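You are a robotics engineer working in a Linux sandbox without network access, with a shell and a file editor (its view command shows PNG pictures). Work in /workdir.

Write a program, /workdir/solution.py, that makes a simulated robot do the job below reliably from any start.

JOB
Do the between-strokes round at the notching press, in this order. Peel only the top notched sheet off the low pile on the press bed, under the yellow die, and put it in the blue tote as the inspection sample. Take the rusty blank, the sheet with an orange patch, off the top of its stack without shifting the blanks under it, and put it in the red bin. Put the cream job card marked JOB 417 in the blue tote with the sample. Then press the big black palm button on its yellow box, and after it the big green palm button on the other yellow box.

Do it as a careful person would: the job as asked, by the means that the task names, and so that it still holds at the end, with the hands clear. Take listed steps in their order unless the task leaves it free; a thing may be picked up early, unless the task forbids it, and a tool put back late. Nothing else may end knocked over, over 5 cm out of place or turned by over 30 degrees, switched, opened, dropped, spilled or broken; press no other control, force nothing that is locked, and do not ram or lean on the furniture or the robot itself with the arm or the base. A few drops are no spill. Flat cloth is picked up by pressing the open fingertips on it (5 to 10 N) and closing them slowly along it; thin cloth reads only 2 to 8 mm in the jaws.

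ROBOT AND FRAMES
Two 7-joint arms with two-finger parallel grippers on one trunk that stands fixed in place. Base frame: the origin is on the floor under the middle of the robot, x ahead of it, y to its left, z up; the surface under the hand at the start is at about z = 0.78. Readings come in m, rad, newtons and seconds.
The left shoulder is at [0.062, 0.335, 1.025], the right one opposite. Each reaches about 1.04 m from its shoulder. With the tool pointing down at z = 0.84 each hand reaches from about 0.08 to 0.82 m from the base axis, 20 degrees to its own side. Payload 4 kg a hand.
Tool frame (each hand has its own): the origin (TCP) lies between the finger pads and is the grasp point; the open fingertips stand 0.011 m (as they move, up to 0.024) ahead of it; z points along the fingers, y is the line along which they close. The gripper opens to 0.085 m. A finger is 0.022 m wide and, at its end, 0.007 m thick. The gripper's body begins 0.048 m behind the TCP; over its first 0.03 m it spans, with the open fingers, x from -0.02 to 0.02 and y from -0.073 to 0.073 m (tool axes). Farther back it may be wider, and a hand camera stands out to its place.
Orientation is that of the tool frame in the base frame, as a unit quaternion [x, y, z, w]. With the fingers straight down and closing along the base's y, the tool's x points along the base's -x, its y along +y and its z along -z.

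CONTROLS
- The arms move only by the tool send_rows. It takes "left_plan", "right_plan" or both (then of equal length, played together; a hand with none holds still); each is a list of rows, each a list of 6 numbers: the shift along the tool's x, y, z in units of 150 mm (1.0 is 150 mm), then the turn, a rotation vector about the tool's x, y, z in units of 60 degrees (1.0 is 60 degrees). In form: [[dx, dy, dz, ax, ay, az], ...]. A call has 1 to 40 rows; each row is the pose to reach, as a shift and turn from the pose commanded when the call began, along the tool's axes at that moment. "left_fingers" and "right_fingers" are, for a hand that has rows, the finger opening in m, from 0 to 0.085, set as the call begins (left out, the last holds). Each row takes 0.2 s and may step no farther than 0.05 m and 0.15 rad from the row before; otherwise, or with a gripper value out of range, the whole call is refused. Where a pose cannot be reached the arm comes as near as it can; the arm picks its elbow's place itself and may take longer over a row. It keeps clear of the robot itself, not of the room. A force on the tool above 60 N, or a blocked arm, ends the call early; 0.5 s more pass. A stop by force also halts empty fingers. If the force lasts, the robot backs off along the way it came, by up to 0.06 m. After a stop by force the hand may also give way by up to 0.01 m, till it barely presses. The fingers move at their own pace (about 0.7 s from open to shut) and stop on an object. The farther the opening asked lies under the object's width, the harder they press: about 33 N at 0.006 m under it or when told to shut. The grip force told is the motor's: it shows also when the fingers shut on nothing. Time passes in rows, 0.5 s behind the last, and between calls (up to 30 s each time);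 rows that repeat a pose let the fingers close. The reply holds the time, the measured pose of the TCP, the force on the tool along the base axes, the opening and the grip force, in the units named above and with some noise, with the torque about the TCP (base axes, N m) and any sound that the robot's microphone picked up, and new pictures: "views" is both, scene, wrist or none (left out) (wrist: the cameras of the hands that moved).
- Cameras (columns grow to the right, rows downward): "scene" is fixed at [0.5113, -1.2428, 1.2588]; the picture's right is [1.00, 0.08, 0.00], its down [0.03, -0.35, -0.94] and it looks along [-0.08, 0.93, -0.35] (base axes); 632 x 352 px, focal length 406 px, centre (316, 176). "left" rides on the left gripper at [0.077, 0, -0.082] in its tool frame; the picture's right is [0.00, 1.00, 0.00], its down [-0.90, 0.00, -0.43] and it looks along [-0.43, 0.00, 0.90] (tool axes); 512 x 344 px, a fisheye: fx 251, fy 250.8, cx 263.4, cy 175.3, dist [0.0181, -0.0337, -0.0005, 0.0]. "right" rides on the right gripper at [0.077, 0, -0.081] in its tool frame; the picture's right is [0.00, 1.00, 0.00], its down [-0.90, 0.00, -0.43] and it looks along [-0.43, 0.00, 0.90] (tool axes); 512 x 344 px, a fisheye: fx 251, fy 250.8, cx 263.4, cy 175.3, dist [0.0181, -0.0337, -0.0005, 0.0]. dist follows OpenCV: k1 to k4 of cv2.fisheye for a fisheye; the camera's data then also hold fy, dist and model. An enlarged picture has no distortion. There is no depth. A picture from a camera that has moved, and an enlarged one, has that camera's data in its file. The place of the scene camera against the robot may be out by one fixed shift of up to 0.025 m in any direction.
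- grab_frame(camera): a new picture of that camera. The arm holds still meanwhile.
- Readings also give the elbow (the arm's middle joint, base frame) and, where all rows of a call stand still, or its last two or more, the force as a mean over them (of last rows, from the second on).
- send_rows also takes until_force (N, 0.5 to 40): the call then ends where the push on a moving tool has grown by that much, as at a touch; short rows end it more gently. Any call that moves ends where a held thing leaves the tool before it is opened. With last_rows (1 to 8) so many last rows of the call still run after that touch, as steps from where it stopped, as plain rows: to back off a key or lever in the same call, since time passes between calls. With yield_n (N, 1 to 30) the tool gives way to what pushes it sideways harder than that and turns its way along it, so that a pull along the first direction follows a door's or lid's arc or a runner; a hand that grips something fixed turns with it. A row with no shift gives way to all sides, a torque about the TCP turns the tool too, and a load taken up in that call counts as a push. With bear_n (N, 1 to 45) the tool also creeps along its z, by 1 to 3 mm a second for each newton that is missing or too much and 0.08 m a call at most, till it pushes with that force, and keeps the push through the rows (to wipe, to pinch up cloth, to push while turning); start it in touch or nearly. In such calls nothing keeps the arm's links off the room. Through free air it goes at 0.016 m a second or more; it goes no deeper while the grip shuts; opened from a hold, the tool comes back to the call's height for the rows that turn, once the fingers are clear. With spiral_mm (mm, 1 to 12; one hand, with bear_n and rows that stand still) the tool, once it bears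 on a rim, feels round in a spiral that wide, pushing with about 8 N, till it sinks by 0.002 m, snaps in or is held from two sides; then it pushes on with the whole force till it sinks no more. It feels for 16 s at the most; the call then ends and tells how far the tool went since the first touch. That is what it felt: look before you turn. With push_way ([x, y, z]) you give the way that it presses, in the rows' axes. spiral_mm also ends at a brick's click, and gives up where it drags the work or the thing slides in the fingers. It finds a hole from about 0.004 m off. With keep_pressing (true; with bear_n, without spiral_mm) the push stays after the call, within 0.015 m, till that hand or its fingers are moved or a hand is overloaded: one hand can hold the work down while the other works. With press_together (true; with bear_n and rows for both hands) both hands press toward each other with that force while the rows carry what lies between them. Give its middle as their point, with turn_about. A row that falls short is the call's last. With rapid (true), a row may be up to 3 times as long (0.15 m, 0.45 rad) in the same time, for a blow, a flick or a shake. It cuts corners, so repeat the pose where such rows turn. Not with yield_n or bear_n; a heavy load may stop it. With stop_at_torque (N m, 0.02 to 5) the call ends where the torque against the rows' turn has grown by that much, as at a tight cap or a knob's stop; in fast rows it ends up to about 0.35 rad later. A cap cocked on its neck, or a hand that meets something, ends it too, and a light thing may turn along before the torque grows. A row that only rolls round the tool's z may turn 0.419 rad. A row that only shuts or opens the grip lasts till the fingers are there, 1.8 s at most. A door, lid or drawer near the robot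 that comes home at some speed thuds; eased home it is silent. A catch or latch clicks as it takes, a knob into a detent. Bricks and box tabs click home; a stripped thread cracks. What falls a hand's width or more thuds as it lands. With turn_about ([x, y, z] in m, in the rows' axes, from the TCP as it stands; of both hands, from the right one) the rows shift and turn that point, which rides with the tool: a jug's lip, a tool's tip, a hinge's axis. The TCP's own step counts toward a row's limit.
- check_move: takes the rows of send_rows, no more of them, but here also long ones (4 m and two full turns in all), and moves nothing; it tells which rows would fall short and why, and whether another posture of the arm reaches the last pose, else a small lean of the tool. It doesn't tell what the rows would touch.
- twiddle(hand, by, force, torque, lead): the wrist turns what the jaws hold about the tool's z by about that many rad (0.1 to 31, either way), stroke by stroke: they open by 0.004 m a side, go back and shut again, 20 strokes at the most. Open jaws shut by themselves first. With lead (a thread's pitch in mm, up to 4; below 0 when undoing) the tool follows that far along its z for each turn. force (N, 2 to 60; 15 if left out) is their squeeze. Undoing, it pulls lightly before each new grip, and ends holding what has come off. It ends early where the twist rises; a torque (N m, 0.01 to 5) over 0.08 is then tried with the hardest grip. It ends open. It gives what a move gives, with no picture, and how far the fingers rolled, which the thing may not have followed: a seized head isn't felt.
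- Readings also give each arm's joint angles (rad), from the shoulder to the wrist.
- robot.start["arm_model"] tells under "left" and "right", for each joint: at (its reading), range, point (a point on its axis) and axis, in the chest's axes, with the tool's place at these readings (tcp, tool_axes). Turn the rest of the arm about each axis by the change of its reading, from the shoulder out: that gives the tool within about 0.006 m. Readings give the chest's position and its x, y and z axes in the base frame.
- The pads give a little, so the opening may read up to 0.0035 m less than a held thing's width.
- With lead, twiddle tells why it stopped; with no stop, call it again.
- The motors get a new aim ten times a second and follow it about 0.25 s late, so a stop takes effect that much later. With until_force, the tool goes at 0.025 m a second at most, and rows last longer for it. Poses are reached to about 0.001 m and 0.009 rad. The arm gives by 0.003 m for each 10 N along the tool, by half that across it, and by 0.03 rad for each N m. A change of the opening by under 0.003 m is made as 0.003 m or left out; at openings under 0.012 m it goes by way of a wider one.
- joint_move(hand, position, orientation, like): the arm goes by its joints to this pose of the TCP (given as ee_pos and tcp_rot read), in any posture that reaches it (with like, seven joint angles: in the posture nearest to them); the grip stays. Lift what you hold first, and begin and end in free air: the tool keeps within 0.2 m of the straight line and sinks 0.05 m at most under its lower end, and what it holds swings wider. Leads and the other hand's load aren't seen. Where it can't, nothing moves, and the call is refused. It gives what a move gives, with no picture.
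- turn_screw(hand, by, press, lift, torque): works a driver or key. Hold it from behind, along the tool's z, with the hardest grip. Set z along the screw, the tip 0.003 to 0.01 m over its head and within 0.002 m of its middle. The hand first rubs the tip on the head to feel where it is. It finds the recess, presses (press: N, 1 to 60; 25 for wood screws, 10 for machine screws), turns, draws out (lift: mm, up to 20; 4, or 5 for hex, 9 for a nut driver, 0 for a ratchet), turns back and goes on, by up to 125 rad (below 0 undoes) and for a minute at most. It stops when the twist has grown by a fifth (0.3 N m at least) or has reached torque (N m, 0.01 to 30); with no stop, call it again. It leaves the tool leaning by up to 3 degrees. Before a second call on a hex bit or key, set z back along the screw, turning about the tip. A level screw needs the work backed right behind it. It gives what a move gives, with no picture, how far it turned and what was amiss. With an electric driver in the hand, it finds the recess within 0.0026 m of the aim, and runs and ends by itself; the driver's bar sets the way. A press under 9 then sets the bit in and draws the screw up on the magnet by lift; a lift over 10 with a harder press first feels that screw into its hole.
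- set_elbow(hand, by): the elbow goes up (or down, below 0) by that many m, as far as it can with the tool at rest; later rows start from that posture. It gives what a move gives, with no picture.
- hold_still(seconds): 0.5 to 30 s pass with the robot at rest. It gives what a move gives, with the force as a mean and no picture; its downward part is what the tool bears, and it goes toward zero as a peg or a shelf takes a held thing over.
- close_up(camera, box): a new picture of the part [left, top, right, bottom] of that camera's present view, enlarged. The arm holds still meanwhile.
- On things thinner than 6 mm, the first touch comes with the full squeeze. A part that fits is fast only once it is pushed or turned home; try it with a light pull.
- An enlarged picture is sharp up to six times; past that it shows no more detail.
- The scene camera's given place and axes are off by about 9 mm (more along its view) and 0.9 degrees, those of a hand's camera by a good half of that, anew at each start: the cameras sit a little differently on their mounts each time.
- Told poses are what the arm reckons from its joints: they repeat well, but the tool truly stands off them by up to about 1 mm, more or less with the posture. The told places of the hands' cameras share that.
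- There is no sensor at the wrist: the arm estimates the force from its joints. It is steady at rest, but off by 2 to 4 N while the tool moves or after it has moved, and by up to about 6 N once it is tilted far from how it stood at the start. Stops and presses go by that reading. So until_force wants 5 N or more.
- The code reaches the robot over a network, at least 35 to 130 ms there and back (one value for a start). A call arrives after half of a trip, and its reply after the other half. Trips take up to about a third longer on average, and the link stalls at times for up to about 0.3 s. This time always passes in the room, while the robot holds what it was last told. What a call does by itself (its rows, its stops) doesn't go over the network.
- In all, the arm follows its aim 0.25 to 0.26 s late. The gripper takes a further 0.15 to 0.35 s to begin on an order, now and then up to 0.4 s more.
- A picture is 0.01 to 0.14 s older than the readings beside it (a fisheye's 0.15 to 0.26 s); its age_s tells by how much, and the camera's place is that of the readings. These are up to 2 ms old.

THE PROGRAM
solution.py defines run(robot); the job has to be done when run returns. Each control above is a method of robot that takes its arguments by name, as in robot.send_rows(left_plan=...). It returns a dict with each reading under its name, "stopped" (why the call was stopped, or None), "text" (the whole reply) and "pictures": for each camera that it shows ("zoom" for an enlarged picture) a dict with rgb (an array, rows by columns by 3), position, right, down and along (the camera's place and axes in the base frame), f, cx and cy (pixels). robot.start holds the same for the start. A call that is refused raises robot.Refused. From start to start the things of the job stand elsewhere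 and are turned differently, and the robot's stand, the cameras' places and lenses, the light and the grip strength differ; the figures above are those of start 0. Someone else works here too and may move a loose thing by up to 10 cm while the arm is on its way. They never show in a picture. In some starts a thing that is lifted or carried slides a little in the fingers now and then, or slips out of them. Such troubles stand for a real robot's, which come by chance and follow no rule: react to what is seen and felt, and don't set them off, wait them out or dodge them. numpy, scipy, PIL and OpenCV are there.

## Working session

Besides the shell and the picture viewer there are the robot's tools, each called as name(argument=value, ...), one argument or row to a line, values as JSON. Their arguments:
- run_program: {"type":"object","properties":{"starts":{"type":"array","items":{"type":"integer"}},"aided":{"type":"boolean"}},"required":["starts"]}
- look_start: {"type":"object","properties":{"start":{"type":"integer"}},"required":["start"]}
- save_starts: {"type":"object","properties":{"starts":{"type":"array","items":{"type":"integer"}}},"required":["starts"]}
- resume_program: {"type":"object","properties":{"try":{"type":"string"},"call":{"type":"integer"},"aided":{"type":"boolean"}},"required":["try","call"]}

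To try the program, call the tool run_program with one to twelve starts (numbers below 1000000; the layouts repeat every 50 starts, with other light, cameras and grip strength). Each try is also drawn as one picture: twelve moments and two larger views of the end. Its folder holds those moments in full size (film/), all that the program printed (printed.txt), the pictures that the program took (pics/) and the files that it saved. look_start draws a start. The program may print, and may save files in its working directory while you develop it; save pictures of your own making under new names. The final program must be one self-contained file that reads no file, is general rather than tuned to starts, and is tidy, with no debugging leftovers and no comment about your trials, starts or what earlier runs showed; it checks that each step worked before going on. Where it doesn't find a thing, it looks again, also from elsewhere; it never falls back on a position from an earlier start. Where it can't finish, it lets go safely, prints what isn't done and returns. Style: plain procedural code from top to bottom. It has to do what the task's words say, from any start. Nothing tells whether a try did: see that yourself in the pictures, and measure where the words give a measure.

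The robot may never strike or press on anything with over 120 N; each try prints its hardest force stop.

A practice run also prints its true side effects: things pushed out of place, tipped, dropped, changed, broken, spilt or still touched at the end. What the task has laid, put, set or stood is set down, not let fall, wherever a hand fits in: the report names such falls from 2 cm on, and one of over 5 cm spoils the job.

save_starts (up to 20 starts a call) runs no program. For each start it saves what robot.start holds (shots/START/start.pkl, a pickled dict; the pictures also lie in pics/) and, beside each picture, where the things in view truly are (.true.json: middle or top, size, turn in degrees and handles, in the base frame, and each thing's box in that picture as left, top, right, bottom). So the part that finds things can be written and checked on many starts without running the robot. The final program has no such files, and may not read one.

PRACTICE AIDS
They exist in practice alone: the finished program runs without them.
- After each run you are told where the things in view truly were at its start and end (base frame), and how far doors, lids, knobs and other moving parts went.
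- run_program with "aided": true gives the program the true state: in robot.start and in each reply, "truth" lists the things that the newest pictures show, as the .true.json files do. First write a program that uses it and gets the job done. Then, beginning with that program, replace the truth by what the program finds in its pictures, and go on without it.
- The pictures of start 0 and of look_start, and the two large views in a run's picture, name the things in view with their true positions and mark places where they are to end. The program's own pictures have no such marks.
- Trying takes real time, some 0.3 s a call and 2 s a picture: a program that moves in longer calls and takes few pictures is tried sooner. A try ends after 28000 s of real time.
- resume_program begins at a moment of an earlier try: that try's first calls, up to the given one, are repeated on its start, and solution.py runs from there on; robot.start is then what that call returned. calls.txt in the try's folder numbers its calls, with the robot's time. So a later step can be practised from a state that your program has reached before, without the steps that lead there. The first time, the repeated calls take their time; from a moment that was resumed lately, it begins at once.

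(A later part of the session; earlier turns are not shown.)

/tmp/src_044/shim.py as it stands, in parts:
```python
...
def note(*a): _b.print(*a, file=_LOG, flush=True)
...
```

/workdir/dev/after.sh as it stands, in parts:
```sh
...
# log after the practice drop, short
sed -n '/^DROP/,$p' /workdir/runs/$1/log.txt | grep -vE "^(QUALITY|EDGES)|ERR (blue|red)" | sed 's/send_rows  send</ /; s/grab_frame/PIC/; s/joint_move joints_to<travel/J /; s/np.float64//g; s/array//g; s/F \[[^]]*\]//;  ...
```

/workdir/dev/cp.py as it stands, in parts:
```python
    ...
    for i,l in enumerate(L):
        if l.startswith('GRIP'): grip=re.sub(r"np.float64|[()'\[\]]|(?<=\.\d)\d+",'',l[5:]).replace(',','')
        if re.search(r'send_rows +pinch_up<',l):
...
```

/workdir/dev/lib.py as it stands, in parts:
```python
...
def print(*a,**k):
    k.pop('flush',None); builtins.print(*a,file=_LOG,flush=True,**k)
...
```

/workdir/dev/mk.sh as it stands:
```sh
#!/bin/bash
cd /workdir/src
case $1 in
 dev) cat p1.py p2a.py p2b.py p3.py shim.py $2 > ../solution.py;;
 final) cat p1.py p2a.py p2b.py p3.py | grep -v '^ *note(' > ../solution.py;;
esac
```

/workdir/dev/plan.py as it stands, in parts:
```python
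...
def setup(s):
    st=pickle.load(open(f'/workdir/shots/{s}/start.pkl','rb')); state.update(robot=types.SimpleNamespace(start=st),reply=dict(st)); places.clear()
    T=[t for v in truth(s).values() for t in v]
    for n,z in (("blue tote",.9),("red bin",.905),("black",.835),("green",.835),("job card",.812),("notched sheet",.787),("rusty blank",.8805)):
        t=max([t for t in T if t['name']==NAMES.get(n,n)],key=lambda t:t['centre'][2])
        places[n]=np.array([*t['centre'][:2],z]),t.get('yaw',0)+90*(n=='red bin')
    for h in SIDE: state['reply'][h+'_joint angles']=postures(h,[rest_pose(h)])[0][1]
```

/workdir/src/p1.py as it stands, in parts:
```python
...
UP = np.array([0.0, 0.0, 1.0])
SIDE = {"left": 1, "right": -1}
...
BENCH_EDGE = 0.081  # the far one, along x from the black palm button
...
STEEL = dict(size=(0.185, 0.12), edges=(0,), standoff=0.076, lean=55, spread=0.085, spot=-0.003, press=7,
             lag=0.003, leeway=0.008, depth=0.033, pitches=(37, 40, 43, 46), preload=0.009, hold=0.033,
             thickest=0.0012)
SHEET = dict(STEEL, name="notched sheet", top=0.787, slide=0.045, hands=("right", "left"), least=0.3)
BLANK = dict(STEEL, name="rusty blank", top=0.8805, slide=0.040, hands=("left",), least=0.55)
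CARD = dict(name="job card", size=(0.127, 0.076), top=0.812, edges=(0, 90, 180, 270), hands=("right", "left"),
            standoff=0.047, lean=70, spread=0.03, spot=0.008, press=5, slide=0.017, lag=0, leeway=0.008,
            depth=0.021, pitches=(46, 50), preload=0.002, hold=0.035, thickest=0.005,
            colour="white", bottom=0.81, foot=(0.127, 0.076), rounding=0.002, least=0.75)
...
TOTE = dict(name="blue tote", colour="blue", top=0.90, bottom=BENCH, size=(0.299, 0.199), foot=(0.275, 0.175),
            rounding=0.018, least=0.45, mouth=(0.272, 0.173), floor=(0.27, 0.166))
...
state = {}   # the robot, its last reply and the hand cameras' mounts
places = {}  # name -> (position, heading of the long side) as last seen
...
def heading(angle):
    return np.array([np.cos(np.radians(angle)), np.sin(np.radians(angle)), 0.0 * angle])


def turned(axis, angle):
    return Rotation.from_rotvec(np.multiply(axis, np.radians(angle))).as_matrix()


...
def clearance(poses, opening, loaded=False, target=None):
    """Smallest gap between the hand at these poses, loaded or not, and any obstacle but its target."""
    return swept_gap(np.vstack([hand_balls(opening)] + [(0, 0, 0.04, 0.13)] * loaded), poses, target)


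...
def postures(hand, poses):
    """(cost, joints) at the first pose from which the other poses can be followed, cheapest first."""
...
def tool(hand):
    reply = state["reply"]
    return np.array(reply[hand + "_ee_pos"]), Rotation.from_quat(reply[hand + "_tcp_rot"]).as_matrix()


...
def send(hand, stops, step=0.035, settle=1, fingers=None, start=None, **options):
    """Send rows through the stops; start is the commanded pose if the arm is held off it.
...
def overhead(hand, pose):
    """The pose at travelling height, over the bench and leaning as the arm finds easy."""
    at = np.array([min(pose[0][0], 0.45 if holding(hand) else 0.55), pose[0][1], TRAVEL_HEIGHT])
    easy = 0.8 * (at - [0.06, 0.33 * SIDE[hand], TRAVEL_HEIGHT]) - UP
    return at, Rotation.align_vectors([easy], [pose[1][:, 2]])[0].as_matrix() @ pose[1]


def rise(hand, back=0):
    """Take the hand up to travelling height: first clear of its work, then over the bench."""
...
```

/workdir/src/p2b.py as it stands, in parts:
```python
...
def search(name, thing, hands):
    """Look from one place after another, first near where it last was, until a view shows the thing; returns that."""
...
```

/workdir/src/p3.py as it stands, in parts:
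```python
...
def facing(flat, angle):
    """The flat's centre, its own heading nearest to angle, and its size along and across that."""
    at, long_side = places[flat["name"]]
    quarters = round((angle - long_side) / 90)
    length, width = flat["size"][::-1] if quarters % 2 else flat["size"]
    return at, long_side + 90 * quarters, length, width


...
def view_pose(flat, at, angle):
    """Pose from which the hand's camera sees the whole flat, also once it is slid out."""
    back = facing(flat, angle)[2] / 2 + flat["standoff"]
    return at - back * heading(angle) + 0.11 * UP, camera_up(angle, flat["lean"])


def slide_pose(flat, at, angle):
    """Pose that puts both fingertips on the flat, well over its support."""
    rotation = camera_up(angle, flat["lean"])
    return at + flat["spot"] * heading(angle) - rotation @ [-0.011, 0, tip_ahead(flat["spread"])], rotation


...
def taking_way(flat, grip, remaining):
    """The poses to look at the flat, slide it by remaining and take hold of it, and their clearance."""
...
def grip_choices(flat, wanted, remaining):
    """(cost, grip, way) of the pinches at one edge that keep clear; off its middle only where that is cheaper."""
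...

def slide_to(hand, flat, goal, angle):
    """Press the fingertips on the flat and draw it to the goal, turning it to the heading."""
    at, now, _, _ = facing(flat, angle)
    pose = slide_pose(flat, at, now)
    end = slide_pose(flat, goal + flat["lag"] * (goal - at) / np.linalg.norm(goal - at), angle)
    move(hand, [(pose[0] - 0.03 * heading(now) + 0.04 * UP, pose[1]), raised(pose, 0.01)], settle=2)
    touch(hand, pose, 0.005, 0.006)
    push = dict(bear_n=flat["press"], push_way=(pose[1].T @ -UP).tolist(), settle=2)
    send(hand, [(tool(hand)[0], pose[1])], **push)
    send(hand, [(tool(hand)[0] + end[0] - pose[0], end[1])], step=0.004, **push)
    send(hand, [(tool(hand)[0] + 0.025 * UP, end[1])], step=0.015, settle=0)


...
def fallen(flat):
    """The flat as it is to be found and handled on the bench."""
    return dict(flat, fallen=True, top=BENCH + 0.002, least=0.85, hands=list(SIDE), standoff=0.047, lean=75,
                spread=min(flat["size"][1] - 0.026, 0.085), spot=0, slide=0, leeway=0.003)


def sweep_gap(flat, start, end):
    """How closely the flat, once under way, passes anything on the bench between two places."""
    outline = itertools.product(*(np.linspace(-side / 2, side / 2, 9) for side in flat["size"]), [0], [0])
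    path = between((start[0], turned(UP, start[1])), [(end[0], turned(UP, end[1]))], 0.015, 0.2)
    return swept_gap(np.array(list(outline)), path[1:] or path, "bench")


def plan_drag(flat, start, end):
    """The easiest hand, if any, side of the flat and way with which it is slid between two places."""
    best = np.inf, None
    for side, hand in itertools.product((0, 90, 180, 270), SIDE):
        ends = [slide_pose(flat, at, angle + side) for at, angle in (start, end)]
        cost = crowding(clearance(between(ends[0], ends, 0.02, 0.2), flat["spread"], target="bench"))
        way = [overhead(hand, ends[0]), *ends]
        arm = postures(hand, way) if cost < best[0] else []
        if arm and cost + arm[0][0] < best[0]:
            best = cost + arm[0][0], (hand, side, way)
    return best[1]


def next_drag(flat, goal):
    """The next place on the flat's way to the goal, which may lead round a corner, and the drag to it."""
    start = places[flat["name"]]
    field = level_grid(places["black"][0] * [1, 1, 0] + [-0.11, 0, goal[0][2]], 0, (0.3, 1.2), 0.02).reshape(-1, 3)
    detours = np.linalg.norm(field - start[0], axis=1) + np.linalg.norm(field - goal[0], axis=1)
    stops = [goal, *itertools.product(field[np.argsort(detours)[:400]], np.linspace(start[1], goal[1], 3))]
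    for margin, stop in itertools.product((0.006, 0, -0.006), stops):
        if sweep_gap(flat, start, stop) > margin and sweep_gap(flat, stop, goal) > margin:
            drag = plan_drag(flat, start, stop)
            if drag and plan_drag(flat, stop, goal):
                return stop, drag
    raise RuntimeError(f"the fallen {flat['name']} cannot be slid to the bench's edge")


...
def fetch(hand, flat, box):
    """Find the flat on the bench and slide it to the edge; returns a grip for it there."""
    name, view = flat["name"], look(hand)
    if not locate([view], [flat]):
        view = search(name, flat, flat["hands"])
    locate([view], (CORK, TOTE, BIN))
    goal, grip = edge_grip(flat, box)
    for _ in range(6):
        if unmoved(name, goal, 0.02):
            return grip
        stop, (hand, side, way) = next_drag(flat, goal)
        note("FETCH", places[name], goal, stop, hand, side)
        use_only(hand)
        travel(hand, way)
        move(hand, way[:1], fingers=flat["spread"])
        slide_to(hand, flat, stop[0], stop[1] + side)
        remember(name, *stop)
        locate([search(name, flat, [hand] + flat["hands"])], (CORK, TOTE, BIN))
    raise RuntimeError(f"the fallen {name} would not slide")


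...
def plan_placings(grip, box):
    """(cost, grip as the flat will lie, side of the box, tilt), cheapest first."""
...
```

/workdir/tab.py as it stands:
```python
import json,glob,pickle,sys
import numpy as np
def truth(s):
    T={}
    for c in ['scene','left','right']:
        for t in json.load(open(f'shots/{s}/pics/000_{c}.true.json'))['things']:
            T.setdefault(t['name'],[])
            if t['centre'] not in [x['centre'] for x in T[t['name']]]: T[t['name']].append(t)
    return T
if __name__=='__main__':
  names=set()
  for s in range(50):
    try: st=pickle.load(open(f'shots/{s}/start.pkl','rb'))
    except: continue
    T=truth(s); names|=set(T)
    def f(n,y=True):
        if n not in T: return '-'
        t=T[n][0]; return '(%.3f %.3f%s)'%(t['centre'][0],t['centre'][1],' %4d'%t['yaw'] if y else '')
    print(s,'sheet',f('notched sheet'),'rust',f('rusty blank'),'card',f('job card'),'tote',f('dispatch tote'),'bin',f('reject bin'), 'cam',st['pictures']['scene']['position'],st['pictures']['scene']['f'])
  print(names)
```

View /workdir/runs/069_start1047/film.png

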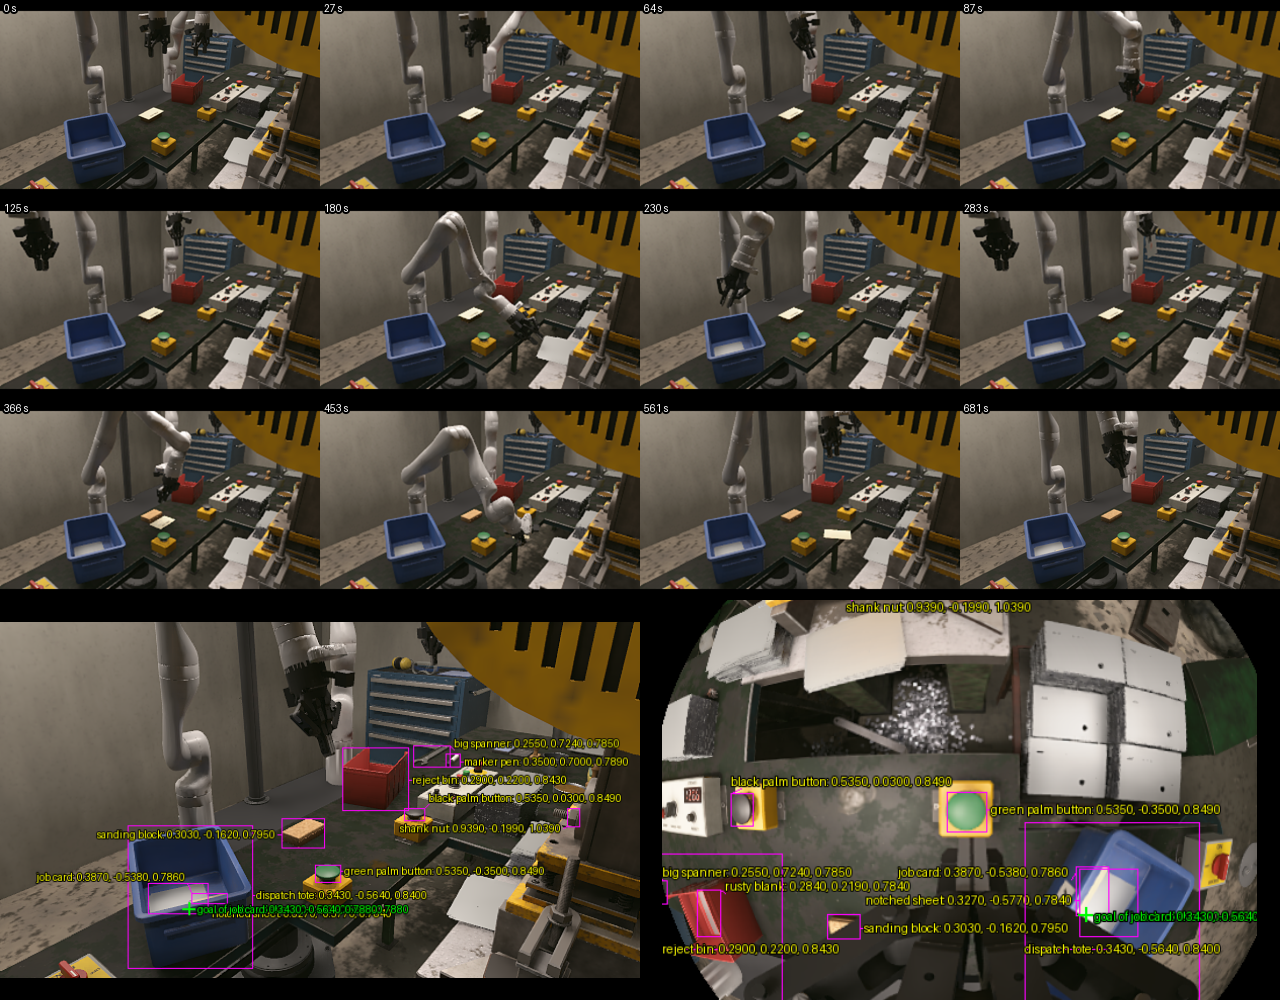

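```bash
cd /workdir; f(){ sed 's/send_rows *call<//; s/send<//; s/np.float64//g; s/  */ /g; s/grab_frame *look</PIC /; s/joint_move joints_to</J /; s/\(\.[0-9][0-9][0-9][0-9]\)[0-9]*/\1/g' $1 | grep -v HELD | cut -c1-170; }; f runs/070_start1041/log.txt | awk '/^MOUNT|^QUAL|ERR|GRIP|EDGES|FAILED/' ; echo; f runs/070_start1047/log.txt | awk '/pinch_up/{on=1} on' | grep -E "left the|TRUE|FETCH|STRAY|ERR|TROUBLE|FAILED|slide_to|lower|EDGES" | cut -c1-200
```

```text
MOUNT left [ 1.6677 3.8362 -11.7092] [-0.0759 0.0276 0.1234] 1037 1615
MOUNT right [-3.9141 0.8491 4.4704] [-0.0774 -0.0501 0.2105] 1128 2347
QUALITY black 0.7416
 ERR black [-1.7 -0.4] 0.0
QUALITY green 0.6653
 ERR green [-1.3 2.5] 0.0
QUALITY blue tote 0.6197
 ERR blue tote [1.6 2.7] 1.1
QUALITY red bin 0.5959
 ERR red bin [0.6 1.4] 0.6
QUALITY job card 0.9501
 ERR job card [-0.2 0.8] -0.5
QUALITY rusty blank 0.6915
 ERR rusty blank [-0.5 -0.2] 0.0
QUALITY notched sheet 0.6227
 ERR notched sheet [-4.7 6.4] -5.0
GRIP None inf
QUALITY notched sheet 0.7119
 ERR notched sheet [-1. 5.6] -5.0
EDGES [0.2833 3.8095 2.0889 0.3862]
 ERR notched sheet [-2.7 -0.1] 0.0
GRIP None inf
QUALITY notched sheet 0.7110
 ERR notched sheet [-1. 5.4] -5.0
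EDGES [-0.1291 3.7953 2.2249 0.2034]
 ERR notched sheet [-2.6 0.3] 0.0
GRIP None inf
QUALITY notched sheet 0.7032
 ERR notched sheet [-0.7 5. ] -5.0
EDGES [-0.1511 3.6588 2.2824 0.1913]
 ERR notched sheet [-2.3 0.1] 0.0
GRIP None inf
QUALITY notched sheet 0.7036
 ERR notched sheet [-0.9 5.3] -5.0
EDGES [0.4161 3.6558 2.3665 0.1012]
 ERR notched sheet [-2.6 -0.2] 0.0
FAILED no way was found to take the notched sheet

 65 153.8 r send_rows lower<touch [ 0.7285 -0.1738 0.7859] F [ 0.3 -0.1 2. ] w 0.0331 0.8 the force on the tool change
 71 166.7 r J travel<hover [ 0.4539 -0.1858 1.1302] F [ 0.6 0.6 -0.1] w 0.0 29.7 [-0.3 0.1 -0.7 1.6 0.1 1.2 1.4] the held thing left the tool heard: thud
TROUBLE the right arm was stopped on its way (stopped (right hand): the held thing left the tool; the commanded pose is now the measured one)
 ERR notched sheet [323.3 6.3] -1.0
EDGES [6.4463 0.3333 0.4221 1.9501]
 ERR notched sheet [338.2 19.1] -6.0
STRAY [0. 5.0689 0.1945 0.3909]
STRAY [4.1847 4.1719 0.1015 0.3002]
STRAY [0.1158 5.0363 3.5786 0.3033]
STRAY [ 4.8271 -0.3332 4.5368 0.3816]
STRAY [5.646 5.1286 5.5154 5.3871]
 ERR notched sheet [48.5 31.7] -8.0
 ERR red bin [-1.6 -1.9] -0.1
FETCH (array([ 0.5145, -0.1353, 0.782 ]), 96.0) (array([ 0.5742, -0.1462, 0.782 ]), 30.0) (array([ 0.5541, -0.151 , 0.782 ]), (96.0)) right 0
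 94 240.8 r send_rows move<slide_to [ 0.5131 -0.1262 0.8054] F [-1.1 -1.7 1.7] w 0.085 0.1 
 95 241.8 r send_rows move<slide_to [ 0.5139 -0.1274 0.8059] F [-1.3 -1.7 1.5] w 0.085 0.1 
 96 244.3 r send_rows lower<touch [ 0.5146 -0.1274 0.7935] F [-0.8 -0.4 1.4] w 0.085 0.2 the force on the tool change
 97 245.5 r send_rows slide_to<fetch [ 0.5148 -0.1271 0.7933] F [-1.8 -0.2 7.3] w 0.0854 0.1 
 98 248.8 r send_rows slide_to<fetch [ 0.5559 -0.1425 0.7929] F [-3.8 -0.4 7.8] w 0.0854 1.2 
 99 249.8 r send_rows slide_to<fetch [ 0.5563 -0.1446 0.8138] F [-0.8 -0.3 -1.8] w 0.085 0.1 
 ERR notched sheet [-261.9 -0. ] -5.0
 TRUE notched sheet [0.552, -0.15, 0.78] -84.0 tilt 180
STRAY [4.6006 5.702 4.5381 5.2969]
 ERR notched sheet [-0.3 -1. ] 0.0
FETCH (array([ 0.5517, -0.151 , 0.782 ]), (96.0)) (array([ 0.5742, -0.1462, 0.782 ]), 30.0) (array([ 0.5742, -0.1462, 0.782 ]), 30.0) right 0
107 277.3 r send_rows move<slide_to [ 0.5584 -0.1502 0.8061] F [-0.4 0.8 -0.8] w 0.085 0.1 
108 279.5 r send_rows lower<touch [ 0.5588 -0.1504 0.7938] F [-1.2 0.4 0.6] w 0.085 0.1 the force on the tool change
109 280.7 r send_rows slide_to<fetch [ 0.5593 -0.1495 0.7935] F [-1.2 -0.3 6.6] w 0.0854 0.0 
110 283.1 r send_rows slide_to<fetch [ 0.5836 -0.141 0.7933] F [-3. 1.3 6.7] w 0.0854 0.7 
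111 284.1 r send_rows slide_to<fetch [ 0.583 -0.1411 0.8136] F [-1.1 1.3 -1.5] w 0.085 0.1 
 ERR notched sheet [-241.8 4.8] 19.0
 TRUE notched sheet [0.57, -0.147, 0.78] -74.0 tilt 180
STRAY [3.7104 5.9964 4.5612 3.905 ]
 ERR notched sheet [-0.9 -0.7] -1.0
FETCH (array([ 0.5691, -0.1477, 0.782 ]), (105.0)) (array([ 0.5742, -0.1462, 0.782 ]), 30.0) (array([ 0.5742, -0.1462, 0.782 ]), 30.0) right 0
118 308.7 r send_rows move<slide_to [ 0.5761 -0.1458 0.805 ] F [0.3 0.3 0.2] w 0.085 0.1 
119 311.0 r send_rows lower<touch [ 0.5768 -0.146 0.7939] F [0. 0.5 1.6] w 0.085 0.5 the force on the tool change
120 312.1 r send_rows slide_to<fetch [ 0.5772 -0.1458 0.7938] F [-1.8 -0.4 8. ] w 0.0854 0.5 
121 313.7 r send_rows slide_to<fetch [ 0.5852 -0.1404 0.7934] F [-1.1 -0.4 6.7] w 0.0854 0.5 
122 314.6 r send_rows slide_to<fetch [ 0.5837 -0.142 0.8134] F [ 0.8 0.1 -1.5] w 0.085 0.1 
 ERR notched sheet [-241.8 4.8] 19.0
STRAY [4.3518 5.6125 4.2114 4.199 ]
 ERR notched sheet [-0.5 -0.5] -1.0
FETCH (array([ 0.5695, -0.1475, 0.782 ]), (105.0)) (array([ 0.5742, -0.1462, 0.782 ]), 30.0) (array([ 0.5742, -0.1462, 0.782 ]), 30.0) right 0
129 339.1 r send_rows move<slide_to [ 0.5775 -0.1457 0.8053] F [-0.3 -0.1 -0.8] w 0.085 0.1 
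130 341.4 r send_rows lower<touch [ 0.5776 -0.1448 0.7936] F [ 0.1 -0.6 0.1] w 0.085 0.0 the force on the tool change
131 342.6 r send_rows slide_to<fetch [ 0.5778 -0.1446 0.7934] F [-1.2 -0.3 7.1] w 0.0854 0.0 
132 344.2 r send_rows slide_to<fetch [ 0.5853 -0.1412 0.7932] F [-0.8 -1.4 7.8] w 0.0854 1.3 
133 345.1 r send_rows slide_to<fetch [ 0.5838 -0.142 0.8128] F [ 0.1 0.3 -1.3] w 0.085 0.0 
 ERR notched sheet [-241.8 4.8] 19.0
 TRUE notched sheet [0.577, -0.146, 0.78] -67.0 tilt 180
STRAY [4.3016 5.8103 4.9749 3.7023]
 ERR notched sheet [-0.6 -0.3] 1.0
FETCH (array([ 0.5764, -0.1463, 0.782 ]), (114.0)) (array([ 0.5742, -0.1462, 0.782 ]), 30.0) (array([ 0.5742, -0.1462, 0.782 ]), 30.0) right 0
140 370.1 r send_rows move<slide_to [ 0.5835 -0.1416 0.8061] F [ 0.2 0.9 -0.4] w 0.085 0.0 
141 371.1 r send_rows move<slide_to [ 0.5835 -0.1431 0.8057] F [ 0.1 1.2 -0.5] w 0.085 0.0 
142 373.6 r send_rows lower<touch [ 0.5839 -0.1426 0.7936] F [-0.1 0.7 0.8] w 0.085 0.0 the force on the tool change
143 374.7 r send_rows slide_to<fetch [ 0.5846 -0.1433 0.7932] F [-1. 1.1 7.4] w 0.0854 1.3 
144 376.1 r send_rows slide_to<fetch [ 0.5809 -0.1418 0.7934] F [1. 0.4 6.2] w 0.085 0.3 
145 377.0 r send_rows slide_to<fetch [ 0.5782 -0.1423 0.8131] F [-0.2 1.4 -0.1] w 0.085 0.1 
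 ERR notched sheet [-241.8 4.8] 19.0
 TRUE notched sheet [0.574, -0.146, 0.78] -66.0 tilt 180
STRAY [4.2219 5.665 4.6269 3.9452]
 ERR notched sheet [-0.3 -0.3] 0.0
FETCH (array([ 0.5737, -0.1463, 0.782 ]), (114.0)) (array([ 0.5742, -0.1462, 0.782 ]), 30.0) (array([ 0.5742, -0.1462, 0.782 ]), 30.0) right 0
152 401.5 r send_rows move<slide_to [ 0.5806 -0.1417 0.8051] F [0.9 0. 0.3] w 0.085 0.1 
153 402.4 r send_rows move<slide_to [ 0.5803 -0.1431 0.8062] F [0.8 0.3 0. ] w 0.085 0.0 
154 404.9 r send_rows lower<touch [ 0.5807 -0.1431 0.7936] F [0.7 0. 1. ] w 0.085 0.0 the force on the tool change
155 406.1 r send_rows slide_to<fetch [ 0.5813 -0.1427 0.7933] F [-0.1 -0.1 6.2] w 0.0854 0.9 
156 407.2 r send_rows slide_to<fetch [ 0.5855 -0.1413 0.7932] F [0.6 0.2 7.1] w 0.0854 0.8 
157 408.2 r send_rows slide_to<fetch [ 0.5835 -0.1418 0.8135] F [ 1.7 -0.5 0. ] w 0.085 0.0 
 ERR notched sheet [-241.8 4.8] 19.0
 TRUE notched sheet [0.577, -0.145, 0.78] -64.0 tilt 180
STRAY [3.5214 5.3076 4.7057 2.5641]
 ERR notched sheet [-0.2 -0.8] 1.0
FAILED the fallen notched sheet would not slide
```

```bash
cd /workdir; cat > dev/ft.py <<'E'
import re,sys,glob,numpy as np
for d in sorted(sum([glob.glob(f'/workdir/runs/{p}*/log.txt') for p in sys.argv[1:]],[])):
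    L=open(d).read().replace('np.float64','').split('\n')
    F=[i for i,l in enumerate(L) if l.startswith('FETCH')]
    for k,i in enumerate(F):
        v=[float(x) for x in re.findall(r'-?\d+\.?\d*',L[i])]
        if len(v)<12: continue
        s,g,t=v[0:4],v[4:8],v[8:12]
        end=F[k+1] if k+1<len(F) else min(i+30,len(L))
        tr=[l for l in L[i:end] if 'TRUE' in l and re.search('notched|rusty|job',l)]
        out=''
        if tr:
            w=[float(x) for x in re.findall(r'-?\d+\.?\d*',tr[0])]
            out='%s miss %3.0f mm turned %4.0f'%(tr[0].split()[1][:3],1000*np.hypot(w[0]-t[0],w[1]-t[1]),(w[3]-s[3]+90)%180-90)
        print(d.split('/')[3],'dist %3.0f ask %4.0f'%(1000*np.hypot(t[0]-s[0],t[1]-s[1]),t[3]-s[3]),'goal' if np.allclose(g,t) else 'stop',L[i].split()[-2:],out)
E
python dev/ft.py 0; cat /tmp/p.py | head -50; cat src/t9.py
```

```text
056_start247 dist 186 ask   19 goal ['right', '90'] job miss   3 mm turned   18
057_start247 dist 210 ask   30 goal ['right', '270'] job miss   2 mm turned   31
058_start247 dist 206 ask   30 goal ['right', '0'] job miss  10 mm turned   30
058_start247 dist 225 ask   33 goal ['right', '0'] job miss   7 mm turned   34
058_start251 dist 154 ask  -33 goal ['right', '90'] job miss   3 mm turned  -33
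058_start252 dist  97 ask   30 stop ['right', '90'] job miss   2 mm turned   29
058_start252 dist 122 ask    0 goal ['right', '180'] job miss  13 mm turned   15
058_start252 dist  13 ask  -15 goal ['right', '270'] job miss   0 mm turned  -13
058_start253 dist 123 ask   30 stop ['right', '270'] job miss   6 mm turned   28
058_start253 dist 108 ask    3 stop ['right', '180'] job miss   5 mm turned    3
058_start253 dist  55 ask    0 goal ['right', '180'] job miss   2 mm turned    1
058_start255 dist  48 ask   30 stop ['left', '90'] job miss   2 mm turned   26
058_start255 dist 206 ask    3 goal ['right', '180'] job miss   7 mm turned    1
065_start303 dist 176 ask   14 stop ['left', '180'] job miss   6 mm turned   12
065_start303 dist  93 ask   15 goal ['right', '90'] job miss   4 mm turned   14
070_start1047 dist  43 ask    0 stop ['right', '0'] not miss   2 mm turned    0
070_start1047 dist  23 ask  -66 goal ['right', '0'] not miss   4 mm turned   10
070_start1047 dist   5 ask  -75 goal ['right', '0'] 
070_start1047 dist   5 ask  -75 goal ['right', '0'] not miss   3 mm turned    8
070_start1047 dist   2 ask  -84 goal ['right', '0'] not miss   0 mm turned    0
070_start1047 dist   1 ask  -84 goal ['right', '0'] not miss   3 mm turned    2
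exec(open('/workdir/dev/plan.py').read())
for s in range(int(sys.argv[1]),50,2):
    setup(s); out=[]
    for flat,box in ((SHEET,TOTE),(BLANK,BIN),(CARD,TOTE)):
        t0=time.time(); g,way=plan_grip(flat,box,flat['edges'],flat['slide'])
        if not g: out.append('NONE'); continue
        t1=time.time(); o=plan_placings(g,box)[0]
        out.append('%s a%-3d p%d r%2d s%3d o%3.0f g%2.0f q%d t%d%s (%.0f,%.1f)'%(g['hand'][0],g['angle'],g['pitch'],g['roll'],g['skew'],1000*g['offset'],1000*taking_way(flat,g,flat['slide'])[1],o[2],o[3],' F'[o[1]['roll']!=g['roll']],t1-t0,time.time()-t1))
    print('%2d'%s,' | '.join(out),flush=True)

_DROPPED = set(); _carry = carry; _transfer = transfer
def carry(flat, grip, box, options):
    """practice only: open the jaws somewhere in the first lift"""
    if flat["name"] in _DROPPED: return _carry(flat, grip, box, options)
    _DROPPED.add(flat["name"]); hand = grip["hand"]
    rng = np.random.default_rng(int(state["robot"].start["pictures"]["left"]["f"] * 1000 + places["blue tote"][0][0] * 1e5 + len(_DROPPED)))
    now = tool(hand); clear = now[0] - heading(grip["angle"]) * (0.02 if flat is SHEET else 0) + 0.05 * UP, now[1]
    high = raised(clear, 0.11)
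    poses = between(now, [raised(now, 0.02), clear, high, overhead(hand, high)], 0.035, 0.11)
    k = rng.integers(0, 3)
    if k: send(hand, poses[:k], settle=0)
    send(hand, poses[k:k + 4], step=0.05, fingers=0.012, settle=1)
    send(hand, [tool(hand)], fingers=0, settle=3)
    note("DROP", flat["name"], k, tool(hand)[0])
    rise(hand)
    return False
def transfer(flat, box):
    if flat["name"] in _WHICH:
        try: _transfer(flat, box); note("RECOVERED", flat["name"])
        except RuntimeError as e: note("FAILED", e)
def press_button(colour): pass
_WHICH=["job card"]
```

```bash
cd /workdir; cat dev/plan.py | head -40; cat > /tmp/a.py <<'E'
exec(open('/workdir/dev/plan.py').read())
setup(41)
T0=places['blue tote']; S0=places['notched sheet']
for dx,dy,da,sx in ((0,0,0,0),(1.6,2.7,1.1,-2.6),(3,4,1.5,-4),(5,0,0,-4)):
    places['blue tote']=T0[0]+np.array([dx,dy,0])/1000,T0[1]+da
    places['notched sheet']=S0[0]+np.array([sx,0,0])/1000,S0[1]
    _, angle, length, width = facing(SHEET, 0); res=[]
    for skew,roll,offset,pitch in itertools.product((0,20,40,60),(1,-1),(0,-.1,.1,-.2,.2,-.3,.3),(37,40,43,46,49)):
        grip = dict(angle=angle, length=length, width=width, depth=SHEET["depth"], hold=SHEET["hold"],pitch=pitch, roll=roll, skew=skew * roll, offset=offset * width)
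        res.append((round(1000*taking_way(SHEET,grip,SHEET['slide'])[1],1),skew,roll,offset,pitch))
    res.sort(reverse=True); print(dx,dy,da,sx,res[:6],[r for r in res if r[4]<49][:3])
    at=places['notched sheet'][0]; view, slide = view_pose(SHEET, at, angle), slide_pose(SHEET, at, angle)
    print('  slide gap',clearance([view, slide, (slide[0] -0.045*heading(angle), slide[1])], SHEET["spread"], target="bench"))
E
python /tmp/a.py
```

```text
import sys,pickle,types,time
sys.path.insert(0,'/workdir')
from tab import truth
exec(''.join(open('/workdir/src/'+f).read() for f in ['p1.py','p2a.py','p2b.py','p3.py']))
np.set_printoptions(precision=3,suppress=True,linewidth=200)
note=lambda *a:None
NAMES={"blue tote":"dispatch tote","red bin":"reject bin","black":"black palm button","green":"green palm button"}
def setup(s):
    st=pickle.load(open(f'/workdir/shots/{s}/start.pkl','rb')); state.update(robot=types.SimpleNamespace(start=st),reply=dict(st)); places.clear()
    T=[t for v in truth(s).values() for t in v]
    for n,z in (("blue tote",.9),("red bin",.905),("black",.835),("green",.835),("job card",.812),("notched sheet",.787),("rusty blank",.8805)):
        t=max([t for t in T if t['name']==NAMES.get(n,n)],key=lambda t:t['centre'][2])
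        places[n]=np.array([*t['centre'][:2],z]),t.get('yaw',0)+90*(n=='red bin')
    for h in SIDE: state['reply'][h+'_joint angles']=postures(h,[rest_pose(h)])[0][1]
0 0 0 0 [(np.float64(7.1), 60, 1, 0, 49), (np.float64(7.1), 60, 1, -0.1, 49), (np.float64(7.1), 60, 1, -0.1, 46), (np.float64(7.1), 60, 1, -0.2, 49), (np.float64(7.1), 60, 1, -0.2, 46), (np.float64(7.1), 60, 1, -0.3, 49)] [(np.float64(7.1), 60, 1, -0.1, 46), (np.float64(7.1), 60, 1, -0.2, 46), (np.float64(7.1), 60, 1, -0.3, 46)]
  slide gap 0.0070779933458560915
1.6 2.7 1.1 -2.6 [(np.float64(9.7), 60, 1, -0.1, 49), (np.float64(9.7), 60, 1, -0.2, 49), (np.float64(9.7), 60, 1, -0.3, 49), (np.float64(9.7), 60, 1, -0.3, 46), (np.float64(7.5), 40, 1, -0.3, 49), (np.float64(7.1), 60, 1, 0, 49)] [(np.float64(9.7), 60, 1, -0.3, 46), (np.float64(5.6), 60, 1, -0.3, 43), (np.float64(5.5), 60, 1, -0.2, 46)]
  slide gap 0.009677993345856138
3 4 1.5 -4 [(np.float64(11.1), 60, 1, -0.3, 49), (np.float64(10.9), 60, 1, -0.2, 49), (np.float64(8.0), 60, 1, -0.3, 46), (np.float64(7.5), 60, 1, -0.1, 49), (np.float64(4.9), 40, 1, -0.3, 49), (np.float64(4.1), 60, 1, 0, 49)] [(np.float64(8.0), 60, 1, -0.3, 46), (np.float64(3.3), 60, 1, -0.3, 43), (np.float64(2.1), 60, 1, -0.2, 46)]
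  slide gap 0.011077993345856095
5 0 0 -4 [(np.float64(11.1), 60, 1, -0.2, 49), (np.float64(11.1), 60, 1, -0.3, 49), (np.float64(7.6), 60, 1, -0.3, 46), (np.float64(7.5), 60, 1, -0.1, 49), (np.float64(4.8), 40, 1, -0.3, 49), (np.float64(2.6), 60, 1, -0.2, 46)] [(np.float64(7.6), 60, 1, -0.3, 46), (np.float64(2.6), 60, 1, -0.2, 46), (np.float64(1.1), 60, 1, -0.3, 43)]
  slide gap 0.011077993345856095
```

save_starts(
  starts=[1041],
)

```text
shots/1041: start.pkl, pics/000_scene.true.json, pics/000_right.true.json, pics/000_left.true.json
```

```bash
cd /workdir; cat > /tmp/a.py <<'E'
exec(open('/workdir/dev/plan.py').read())
for s in (41,1041):
  setup(s); print(s,state['robot'].start['chest position'])
  P=dict(places)
  for dx,dy,da,sx,bx in ((0,0,0,0,0),(1.6,2.7,1.1,-2.6,-1.7)):
    places['blue tote']=P['blue tote'][0]+np.array([dx,dy,0])/1000,P['blue tote'][1]+da
    places['notched sheet']=P['notched sheet'][0]+np.array([sx,0,0])/1000,P['notched sheet'][1]
    places['black']=P['black'][0]+np.array([bx,0,0])/1000,0
    for cost,grip,way in sorted(grip_choices(SHEET,0,SHEET['slide']),key=lambda c:c[0]):
        out=[]
        for hand in SIDE:
            arm=postures(hand,[overhead(hand,way[0])]+way)
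            pl=plan_placings(dict(grip,hand=hand),TOTE)
            out.append((hand,arm and round(float(arm[0][0]),1),[(round(float(o[0]),1),o[2],o[3]) for o in pl[:2]]))
        print('  ',dx,round(cost,1),grip['pitch'],grip['skew'],round(grip['offset'],3),out)
E
python /tmp/a.py
```

```text
41 [-0.0001, -0.0001, 1.0248]
   0 5.7 40 60 -0.056 [('left', [], []), ('right', 1.9, [])]
   0 5.9 43 60 -0.037 [('left', [], []), ('right', 1.8, [])]
   0 6.8 46 60 0.0 [('left', [], [(3.9, 3, 62), (4.2, 1, 62)]), ('right', 1.8, [(3.3, 1, 62), (3.9, 1, 58)])]
   1.6 6.3 43 60 -0.056 [('left', [], []), ('right', 1.9, [])]
   1.6 7.8 46 60 -0.037 [('left', [], []), ('right', 1.8, [])]
1041 [0.0001, 0.0001, 1.0249]
   0 5.7 40 60 -0.056 [('left', [], []), ('right', 1.9, [])]
   0 5.9 43 60 -0.037 [('left', [], []), ('right', 1.8, [])]
   0 6.8 46 60 0.0 [('left', [], [(3.9, 3, 62), (4.2, 1, 62)]), ('right', 1.8, [(3.3, 1, 62), (3.9, 1, 58)])]
   1.6 6.3 43 60 -0.056 [('left', [], []), ('right', 1.9, [])]
   1.6 7.8 46 60 -0.037 [('left', [], []), ('right', 1.8, [])]
```

```bash
cd /workdir; cat > /tmp/b.py <<'E'
exec(open('/workdir/dev/plan.py').read())
for s in (47,39):
  setup(s)
  for thing,box in ((SHEET,TOTE),(CARD,TOTE)):
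    flat=fallen(thing); name=flat['name']; P=places[name]
    for turn in (0,90):
      for angle in range(100,151,10):
        out=[]
        for y,pitch in itertools.product((-0.15,-0.17,-0.19,-0.21,-0.23), flat["pitches"][:-3:-1]):
            end=angle+turn; places[name]=P[0],end
            _, _, length, width = facing(flat, angle)
            grip = dict(hand="right", angle=angle, length=length, width=width, depth=flat["depth"], hold=flat["hold"],pitch=pitch, roll=-1, skew=-20, offset=-0.2 * width)
            fingertip = places["black"][0] * [1, 1, 0] + [BENCH_EDGE - 0.007, y, flat["top"]]
            inward = [length / 2 - flat["depth"] / np.cos(np.radians(pitch)), 0.2 * width - 0.005, 0]
            goal = places[name] = fingertip + turned(UP, angle) @ inward, end
            way, gap = taking_way(flat, grip, 0); sg=sweep_gap(flat, goal, goal)
            out.append('g%3.0f'%(1000*gap) if gap<=0.002 else 's%3.0f'%(1000*sg) if sg<=0.004 else ' arm' if not postures('right',way) else 'OK%2.0f'%(1000*gap))
        print(s,name[:3],'L%3.0f'%(1000*length),angle,' '.join(out))
    places[name]=P
E
python /tmp/b.py
```

```text
47 not L185 100 g-18 g-20 g-18 g-20 g-18 g-20 g-18 g-20 g-23 g-25
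47 not L185 110 g -6 g -7 g -6 g -7 g -6 g -7 g-12 g-16 g-28 g-29
47 not L185 120 g  0 g -4 g  0 g -4 g  0 g -4 g -6 g -6 g-16 g-16
47 not L185 130 g-28 g-31 g-34 g-38 g-34 g-38 g-34 g-38 g-34 g-38
47 not L185 140 g-21 g-17 g-28 g-27 g-46 g-43 g-47 g-47 g-47 g-49
47 not L185 150 g  0 g -2 g-12 g -9 g-25 g-20 g-37 g-35 g-46 g-43
47 not L120 100 g-18 g-20 g-18 g-20 g-18 g-20 g-18 g-20 g-23 g-25
47 not L120 110 g -6 g -7 g -6 g -7 g -6 g -7 g-12 g-16 g-28 g-29
47 not L120 120 OK 5 OK 4 OK 5 OK 4 OK 5 OK 4 g -6 g -6 g-16 g-16
47 not L120 130 g-26 g-30 g-27 g-31 g-27 g-31 g-27 g-31 g-27 g-31
47 not L120 140 g-24 g-20 g-34 g-33 g-46 g-43 g-46 g-43 g-46 g-43
47 not L120 150 g -1 g  1 g-16 g-13 g-26 g-23 g-44 g-42 g-50 g-48
47 job L127 100 g -8 g-10 g -8 g-10 g -8 g-10 g -8 g-12 g-17 g-22
47 job L127 110 g -7 g -9 g -7 g -9 g -7 g -9 g -7 g-10 g-19 g-24
47 job L127 120 OK 5 OK 4 OK 5 OK 3 OK 5 OK 3 g -3 g -5 g-15 g-16
47 job L127 130 g-17 g-20 g-20 g-26 g-22 g-28 g-22 g-28 g-22 g-28
47 job L127 140 g-13 g-11 g-28 g-23 g-33 g-33 g-49 g-45 g-49 g-45
47 job L127 150  arm  arm g-10 g -2 g-22 g-17 g-31 g-25 g-45 g-43
47 job L 76 100 g -8 g-10 g -8 g-10 g -8 g-10 g -8 g-12 g-17 g-22
47 job L 76 110 g -7 g -9 g -7 g -9 g -7 g -9 g -7 g-10 g-19 g-24
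47 job L 76 120 OK 5 OK 4 OK 5 OK 4 OK 5 OK 4 g -3 g -5 g-15 g-16
47 job L 76 130 g-15 g-18 g-17 g-23 g-17 g-23 g-17 g-23 g-17 g-23
47 job L 76 140 g-16 g-14 g-30 g-24 g-38 g-38 g-46 g-45 g-46 g-45
47 job L 76 150 g  0  arm g-11 g -5 g-25 g-20 g-31 g-30 g-49 g-45
39 not L185 100 g-18 g-20 g-18 g-20 g-18 g-20 g-18 g-20 g-23 g-25
39 not L185 110 g -6 g -7 g -6 g -7 g -6 g -7 g-12 g-16 g-28 g-29
39 not L185 120 g  0 g -4 g  0 g -4 g  0 g -4 g -6 g -6 g-16 g-16
39 not L185 130 g-28 g-31 g-34 g-38 g-34 g-38 g-34 g-38 g-34 g-38
39 not L185 140 g-21 g-17 g-28 g-27 g-46 g-43 g-47 g-47 g-47 g-49
39 not L185 150 g  0 g -2 g-12 g -9 g-25 g-20 g-37 g-35 g-46 g-43
39 not L120 100 g-18 g-20 g-18 g-20 g-18 g-20 g-18 g-20 g-23 g-25
39 not L120 110 g -6 g -7 g -6 g -7 g -6 g -7 g-12 g-16 g-28 g-29
39 not L120 120 OK 5 OK 4 OK 5 OK 4 OK 5 OK 4 g -6 g -6 g-16 g-16
39 not L120 130 g-26 g-30 g-27 g-31 g-27 g-31 g-27 g-31 g-27 g-31
39 not L120 140 g-24 g-20 g-34 g-33 g-46 g-43 g-46 g-43 g-46 g-43
39 not L120 150 g -1 g  1 g-16 g-13 g-26 g-23 g-44 g-42 g-50 g-48
39 job L127 100 g -8 g-10 g -8 g-10 g -8 g-10 g -8 g-12 g-17 g-22
39 job L127 110 g -7 g -9 g -7 g -9 g -7 g -9 g -7 g-10 g-19 g-24
39 job L127 120 OK 5 OK 4 OK 5 OK 3 OK 5 OK 3 g -3 g -5 g-15 g-16
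39 job L127 130 g-17 g-20 g-20 g-26 g-22 g-28 g-22 g-28 g-22 g-28
39 job L127 140 g-13 g-11 g-28 g-23 g-33 g-33 g-49 g-45 g-49 g-45
39 job L127 150  arm  arm g-10 g -2 g-22 g-17 g-31 g-25 g-45 g-43
39 job L 76 100 g -8 g-10 g -8 g-10 g -8 g-10 g -8 g-12 g-17 g-22
39 job L 76 110 g -7 g -9 g -7 g -9 g -7 g -9 g -7 g-10 g-19 g-24
39 job L 76 120 OK 5 OK 4 OK 5 OK 4 OK 5 OK 4 g -3 g -5 g-15 g-16
39 job L 76 130 g-15 g-18 g-17 g-23 g-17 g-23 g-17 g-23 g-17 g-23
39 job L 76 140 g-16 g-14 g-30 g-24 g-38 g-38 g-46 g-45 g-46 g-45
39 job L 76 150 g  0  arm g-11 g -5 g-25 g-20 g-31 g-30 g-49 g-45
```

```bash
cd /workdir; python - <<'E'
p='src/p3.py'; s=open(p).read()
def rep(a,b):
    global s
    assert s.count(a)==1,a
    s=s.replace(a,b)
rep('''def slide_to(hand, flat, goal, angle):
    """Press the fingertips on the flat and draw it to the goal, turning it to the heading."""
    at, now, _, _ = facing(flat, angle)
    pose = slide_pose(flat, at, now)
''','''def slide_to(hand, flat, now, goal, angle):
    """Press the fingertips on the flat and draw it to the goal, turning it from one heading to the other."""
    at = places[flat["name"]][0]
    pose = slide_pose(flat, at, now)
''')
rep("        slide_to(hand, flat, goal, angle)\n","        slide_to(hand, flat, now, goal, angle)\n")
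rep("slide_to(hand, flat, stop[0], stop[1] + side)",'slide_to(hand, flat, places[name][1] + side, stop[0], stop[1] + side)')
rep('''def plan_drag(flat, start, end):
''','''def can_turn(start, end):
    """Whether a drag is long enough for its turn: a flat follows the fingers round only while it slides."""
    return abs(end[1] - start[1]) < 4 + 450 * np.linalg.norm(end[0] - start[0])


def plan_drag(flat, start, end):
''')
rep('''    for margin, stop in itertools.product((0.006, 0, -0.006), stops):
''','''    stops = [stop for stop in stops if can_turn(start, stop) and can_turn(stop, goal)]
    for margin, stop in itertools.product((0.006, 0, -0.006), stops):
''')
rep('''flat["pitches"][:-3:-1]):''','''flat["pitches"][-2:]):''')
open(p,'w').write(s)
p='src/p1.py'; s=open(p).read()
rep("pitches=(37, 40, 43, 46), preload=0.009, hold=0.033,\n             thickest=0.0012)","pitches=(37, 40, 43, 46, 49), preload=0.009,\n             hold=0.033, thickest=0.0012)")
open(p,'w').write(s)
E
grep -n "pitches" src/p3.py; sed -i 's/for s in (41,1041)/for s in (1041,)/; s/((0,0,0,0,0),(1.6,2.7,1.1,-2.6,-1.7))/((1.6,2.7,1.1,-2.6,-1.7),(3,4,1.5,-4,0),(5,0,0,-4,0),(0,-3,-1,3,-2))/' /tmp/a.py; python /tmp/a.py
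```

```text
74:        for offset, pitch in itertools.product((0, -0.1, 0.1, -0.2, 0.2, -0.3, 0.3), flat["pitches"]):
75:            cost = 0.004 * (pitch - flat["pitches"][0]) ** 3 + 0.05 * skew + 6 * abs(offset)
285:    for y, end, pitch in itertools.product((-0.17, -0.19, -0.15), ends, flat["pitches"][-2:]):
1041 [0.0001, 0.0001, 1.0249]
   1.6 6.3 43 60 -0.056 [('left', [], []), ('right', 1.9, [])]
   1.6 7.8 46 60 -0.037 [('left', [], []), ('right', 1.8, [])]
   1.6 10.4 49 60 0.0 [('left', [], [(3.9, 3, 62), (4.2, 1, 62)]), ('right', 1.8, [(3.4, 1, 62), (3.9, 1, 58)])]
   1.6 11.2 49 40 -0.056 [('left', [], [(3.4, 1, 78), (4.4, 3, 78)]), ('right', 1.2, [(3.7, 1, 78), (7.4, 3, 78)])]
   3 6.5 43 60 -0.056 [('left', [], []), ('right', 1.9, [])]
   3 10.7 49 60 0.0 [('left', [], [(3.9, 3, 62), (4.2, 1, 62)]), ('right', 1.8, [(3.3, 1, 62), (3.9, 1, 58)])]
   3 11.4 49 40 -0.056 [('left', [], [(3.4, 1, 78), (4.4, 3, 78)]), ('right', 1.2, [(3.6, 1, 78), (7.4, 3, 78)])]
   5 8.2 46 60 -0.056 [('left', [], []), ('right', 1.9, [])]
   5 11.0 49 60 -0.018 [('left', [], [(3.9, 3, 66), (4.4, 1, 66)]), ('right', 1.8, [(3.9, 1, 66)])]
   5 11.4 49 40 -0.056 [('left', [], [(3.4, 1, 78), (4.4, 3, 78)]), ('right', 1.2, [(3.5, 1, 78), (5.0, 3, 78)])]
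```

```bash
cd /workdir; python - <<'E'
import re,glob,numpy as np
A=[]
for d in sorted(glob.glob('runs/0[5-7]*/log.txt')):
    L=open(d).read().split('\n'); b=s0=s1=None; grip=False; nn=0
    for l in L:
        m=re.match(r' *ERR (black|notched sheet) \[ *(\S+) +(\S+) *\]',l)
        if l.startswith('GRIP None'): nn+=1
        if l.startswith('GRIP'): grip=True
        if 'slide_to' in l: break
        if m and m[1]=='black' and b is None: b=float(m[2])
        elif m and m[1]!='black':
            if not grip: s0=float(m[2])
            else: s1=float(m[2])
    if None not in (b,s0,s1): A.append((b,s0,s1,nn,d[5:18]))
V=np.array([a[:4] for a in A]); print(len(A),V.mean(0),V.std(0))
print('survey-black',np.sort(V[:,1]-V[:,0])[-10:].round(1)); print('close-black',np.sort(V[:,2]-V[:,0])[-10:].round(1)); print('close',np.sort(V[:,2])[[0,1,2,-3,-2,-1]])
print([a for a in A if a[3]])
E
```

```text
74 [-0.08783784 -2.25675676  0.10405405  0.08108108] [1.26842664 3.53052638 1.82441691 0.48648649]
survey-black [0.2 0.2 0.2 0.5 0.5 0.7 0.7 1.2 1.4 2.1]
close-black [1.5 1.5 1.7 1.7 1.9 2.  2.5 2.6 4.3 4.6]
close [-4.3 -4.1 -4.1  2.9  3.7  5.6]
[(-0.2, -1.1, -0.2, 1, '063_start291/'), (0.4, -1.8, -0.3, 1, '067_start341/'), (-1.7, -4.7, -2.6, 4, '070_start1041')]
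```

```bash
cd /workdir; sed -i 's/flat\["pitches"\]\[-2:\]/flat["pitches"][:-3:-1]/' src/p3.py; sed -i 's/^SHEET = dict(STEEL, name="notched sheet", top=0.787, slide=0.045,/SHEET = dict(STEEL, name="notched sheet", top=0.787, spot=-0.005, slide=0.045,/' src/p1.py; grep -n "^SHEET" src/p1.py | awk '{print length($0)": "$0}'; cat > src/t12.py <<'E'

_DROPPED = set(); _carry = carry; _transfer = transfer
def carry(flat, grip, box, options):
    """practice only: open the jaws over the bench"""
    if flat["name"] in _DROPPED: return _carry(flat, grip, box, options)
    _DROPPED.add(flat["name"]); hand = grip["hand"]
    rise(hand, -heading(grip["angle"]) * (0.02 if flat is SHEET else 0))
    send(hand, [tool(hand)], fingers=0.012, settle=3)
    send(hand, [tool(hand)], fingers=0, settle=3)
    note("DROP", flat["name"], tool(hand)[0])
    return False
def transfer(flat, box):
    if flat["name"] in _WHICH:
        try: _transfer(flat, box); note("RECOVERED", flat["name"])
        except RuntimeError as e: note("FAILED", e)
def press_button(colour): pass
_WHICH=["notched sheet"]
E
dev/mk.sh dev t12.py
```

```text
117: 34:SHEET = dict(STEEL, name="notched sheet", top=0.787, spot=-0.005, slide=0.045, hands=("right", "left"), least=0.3)
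```

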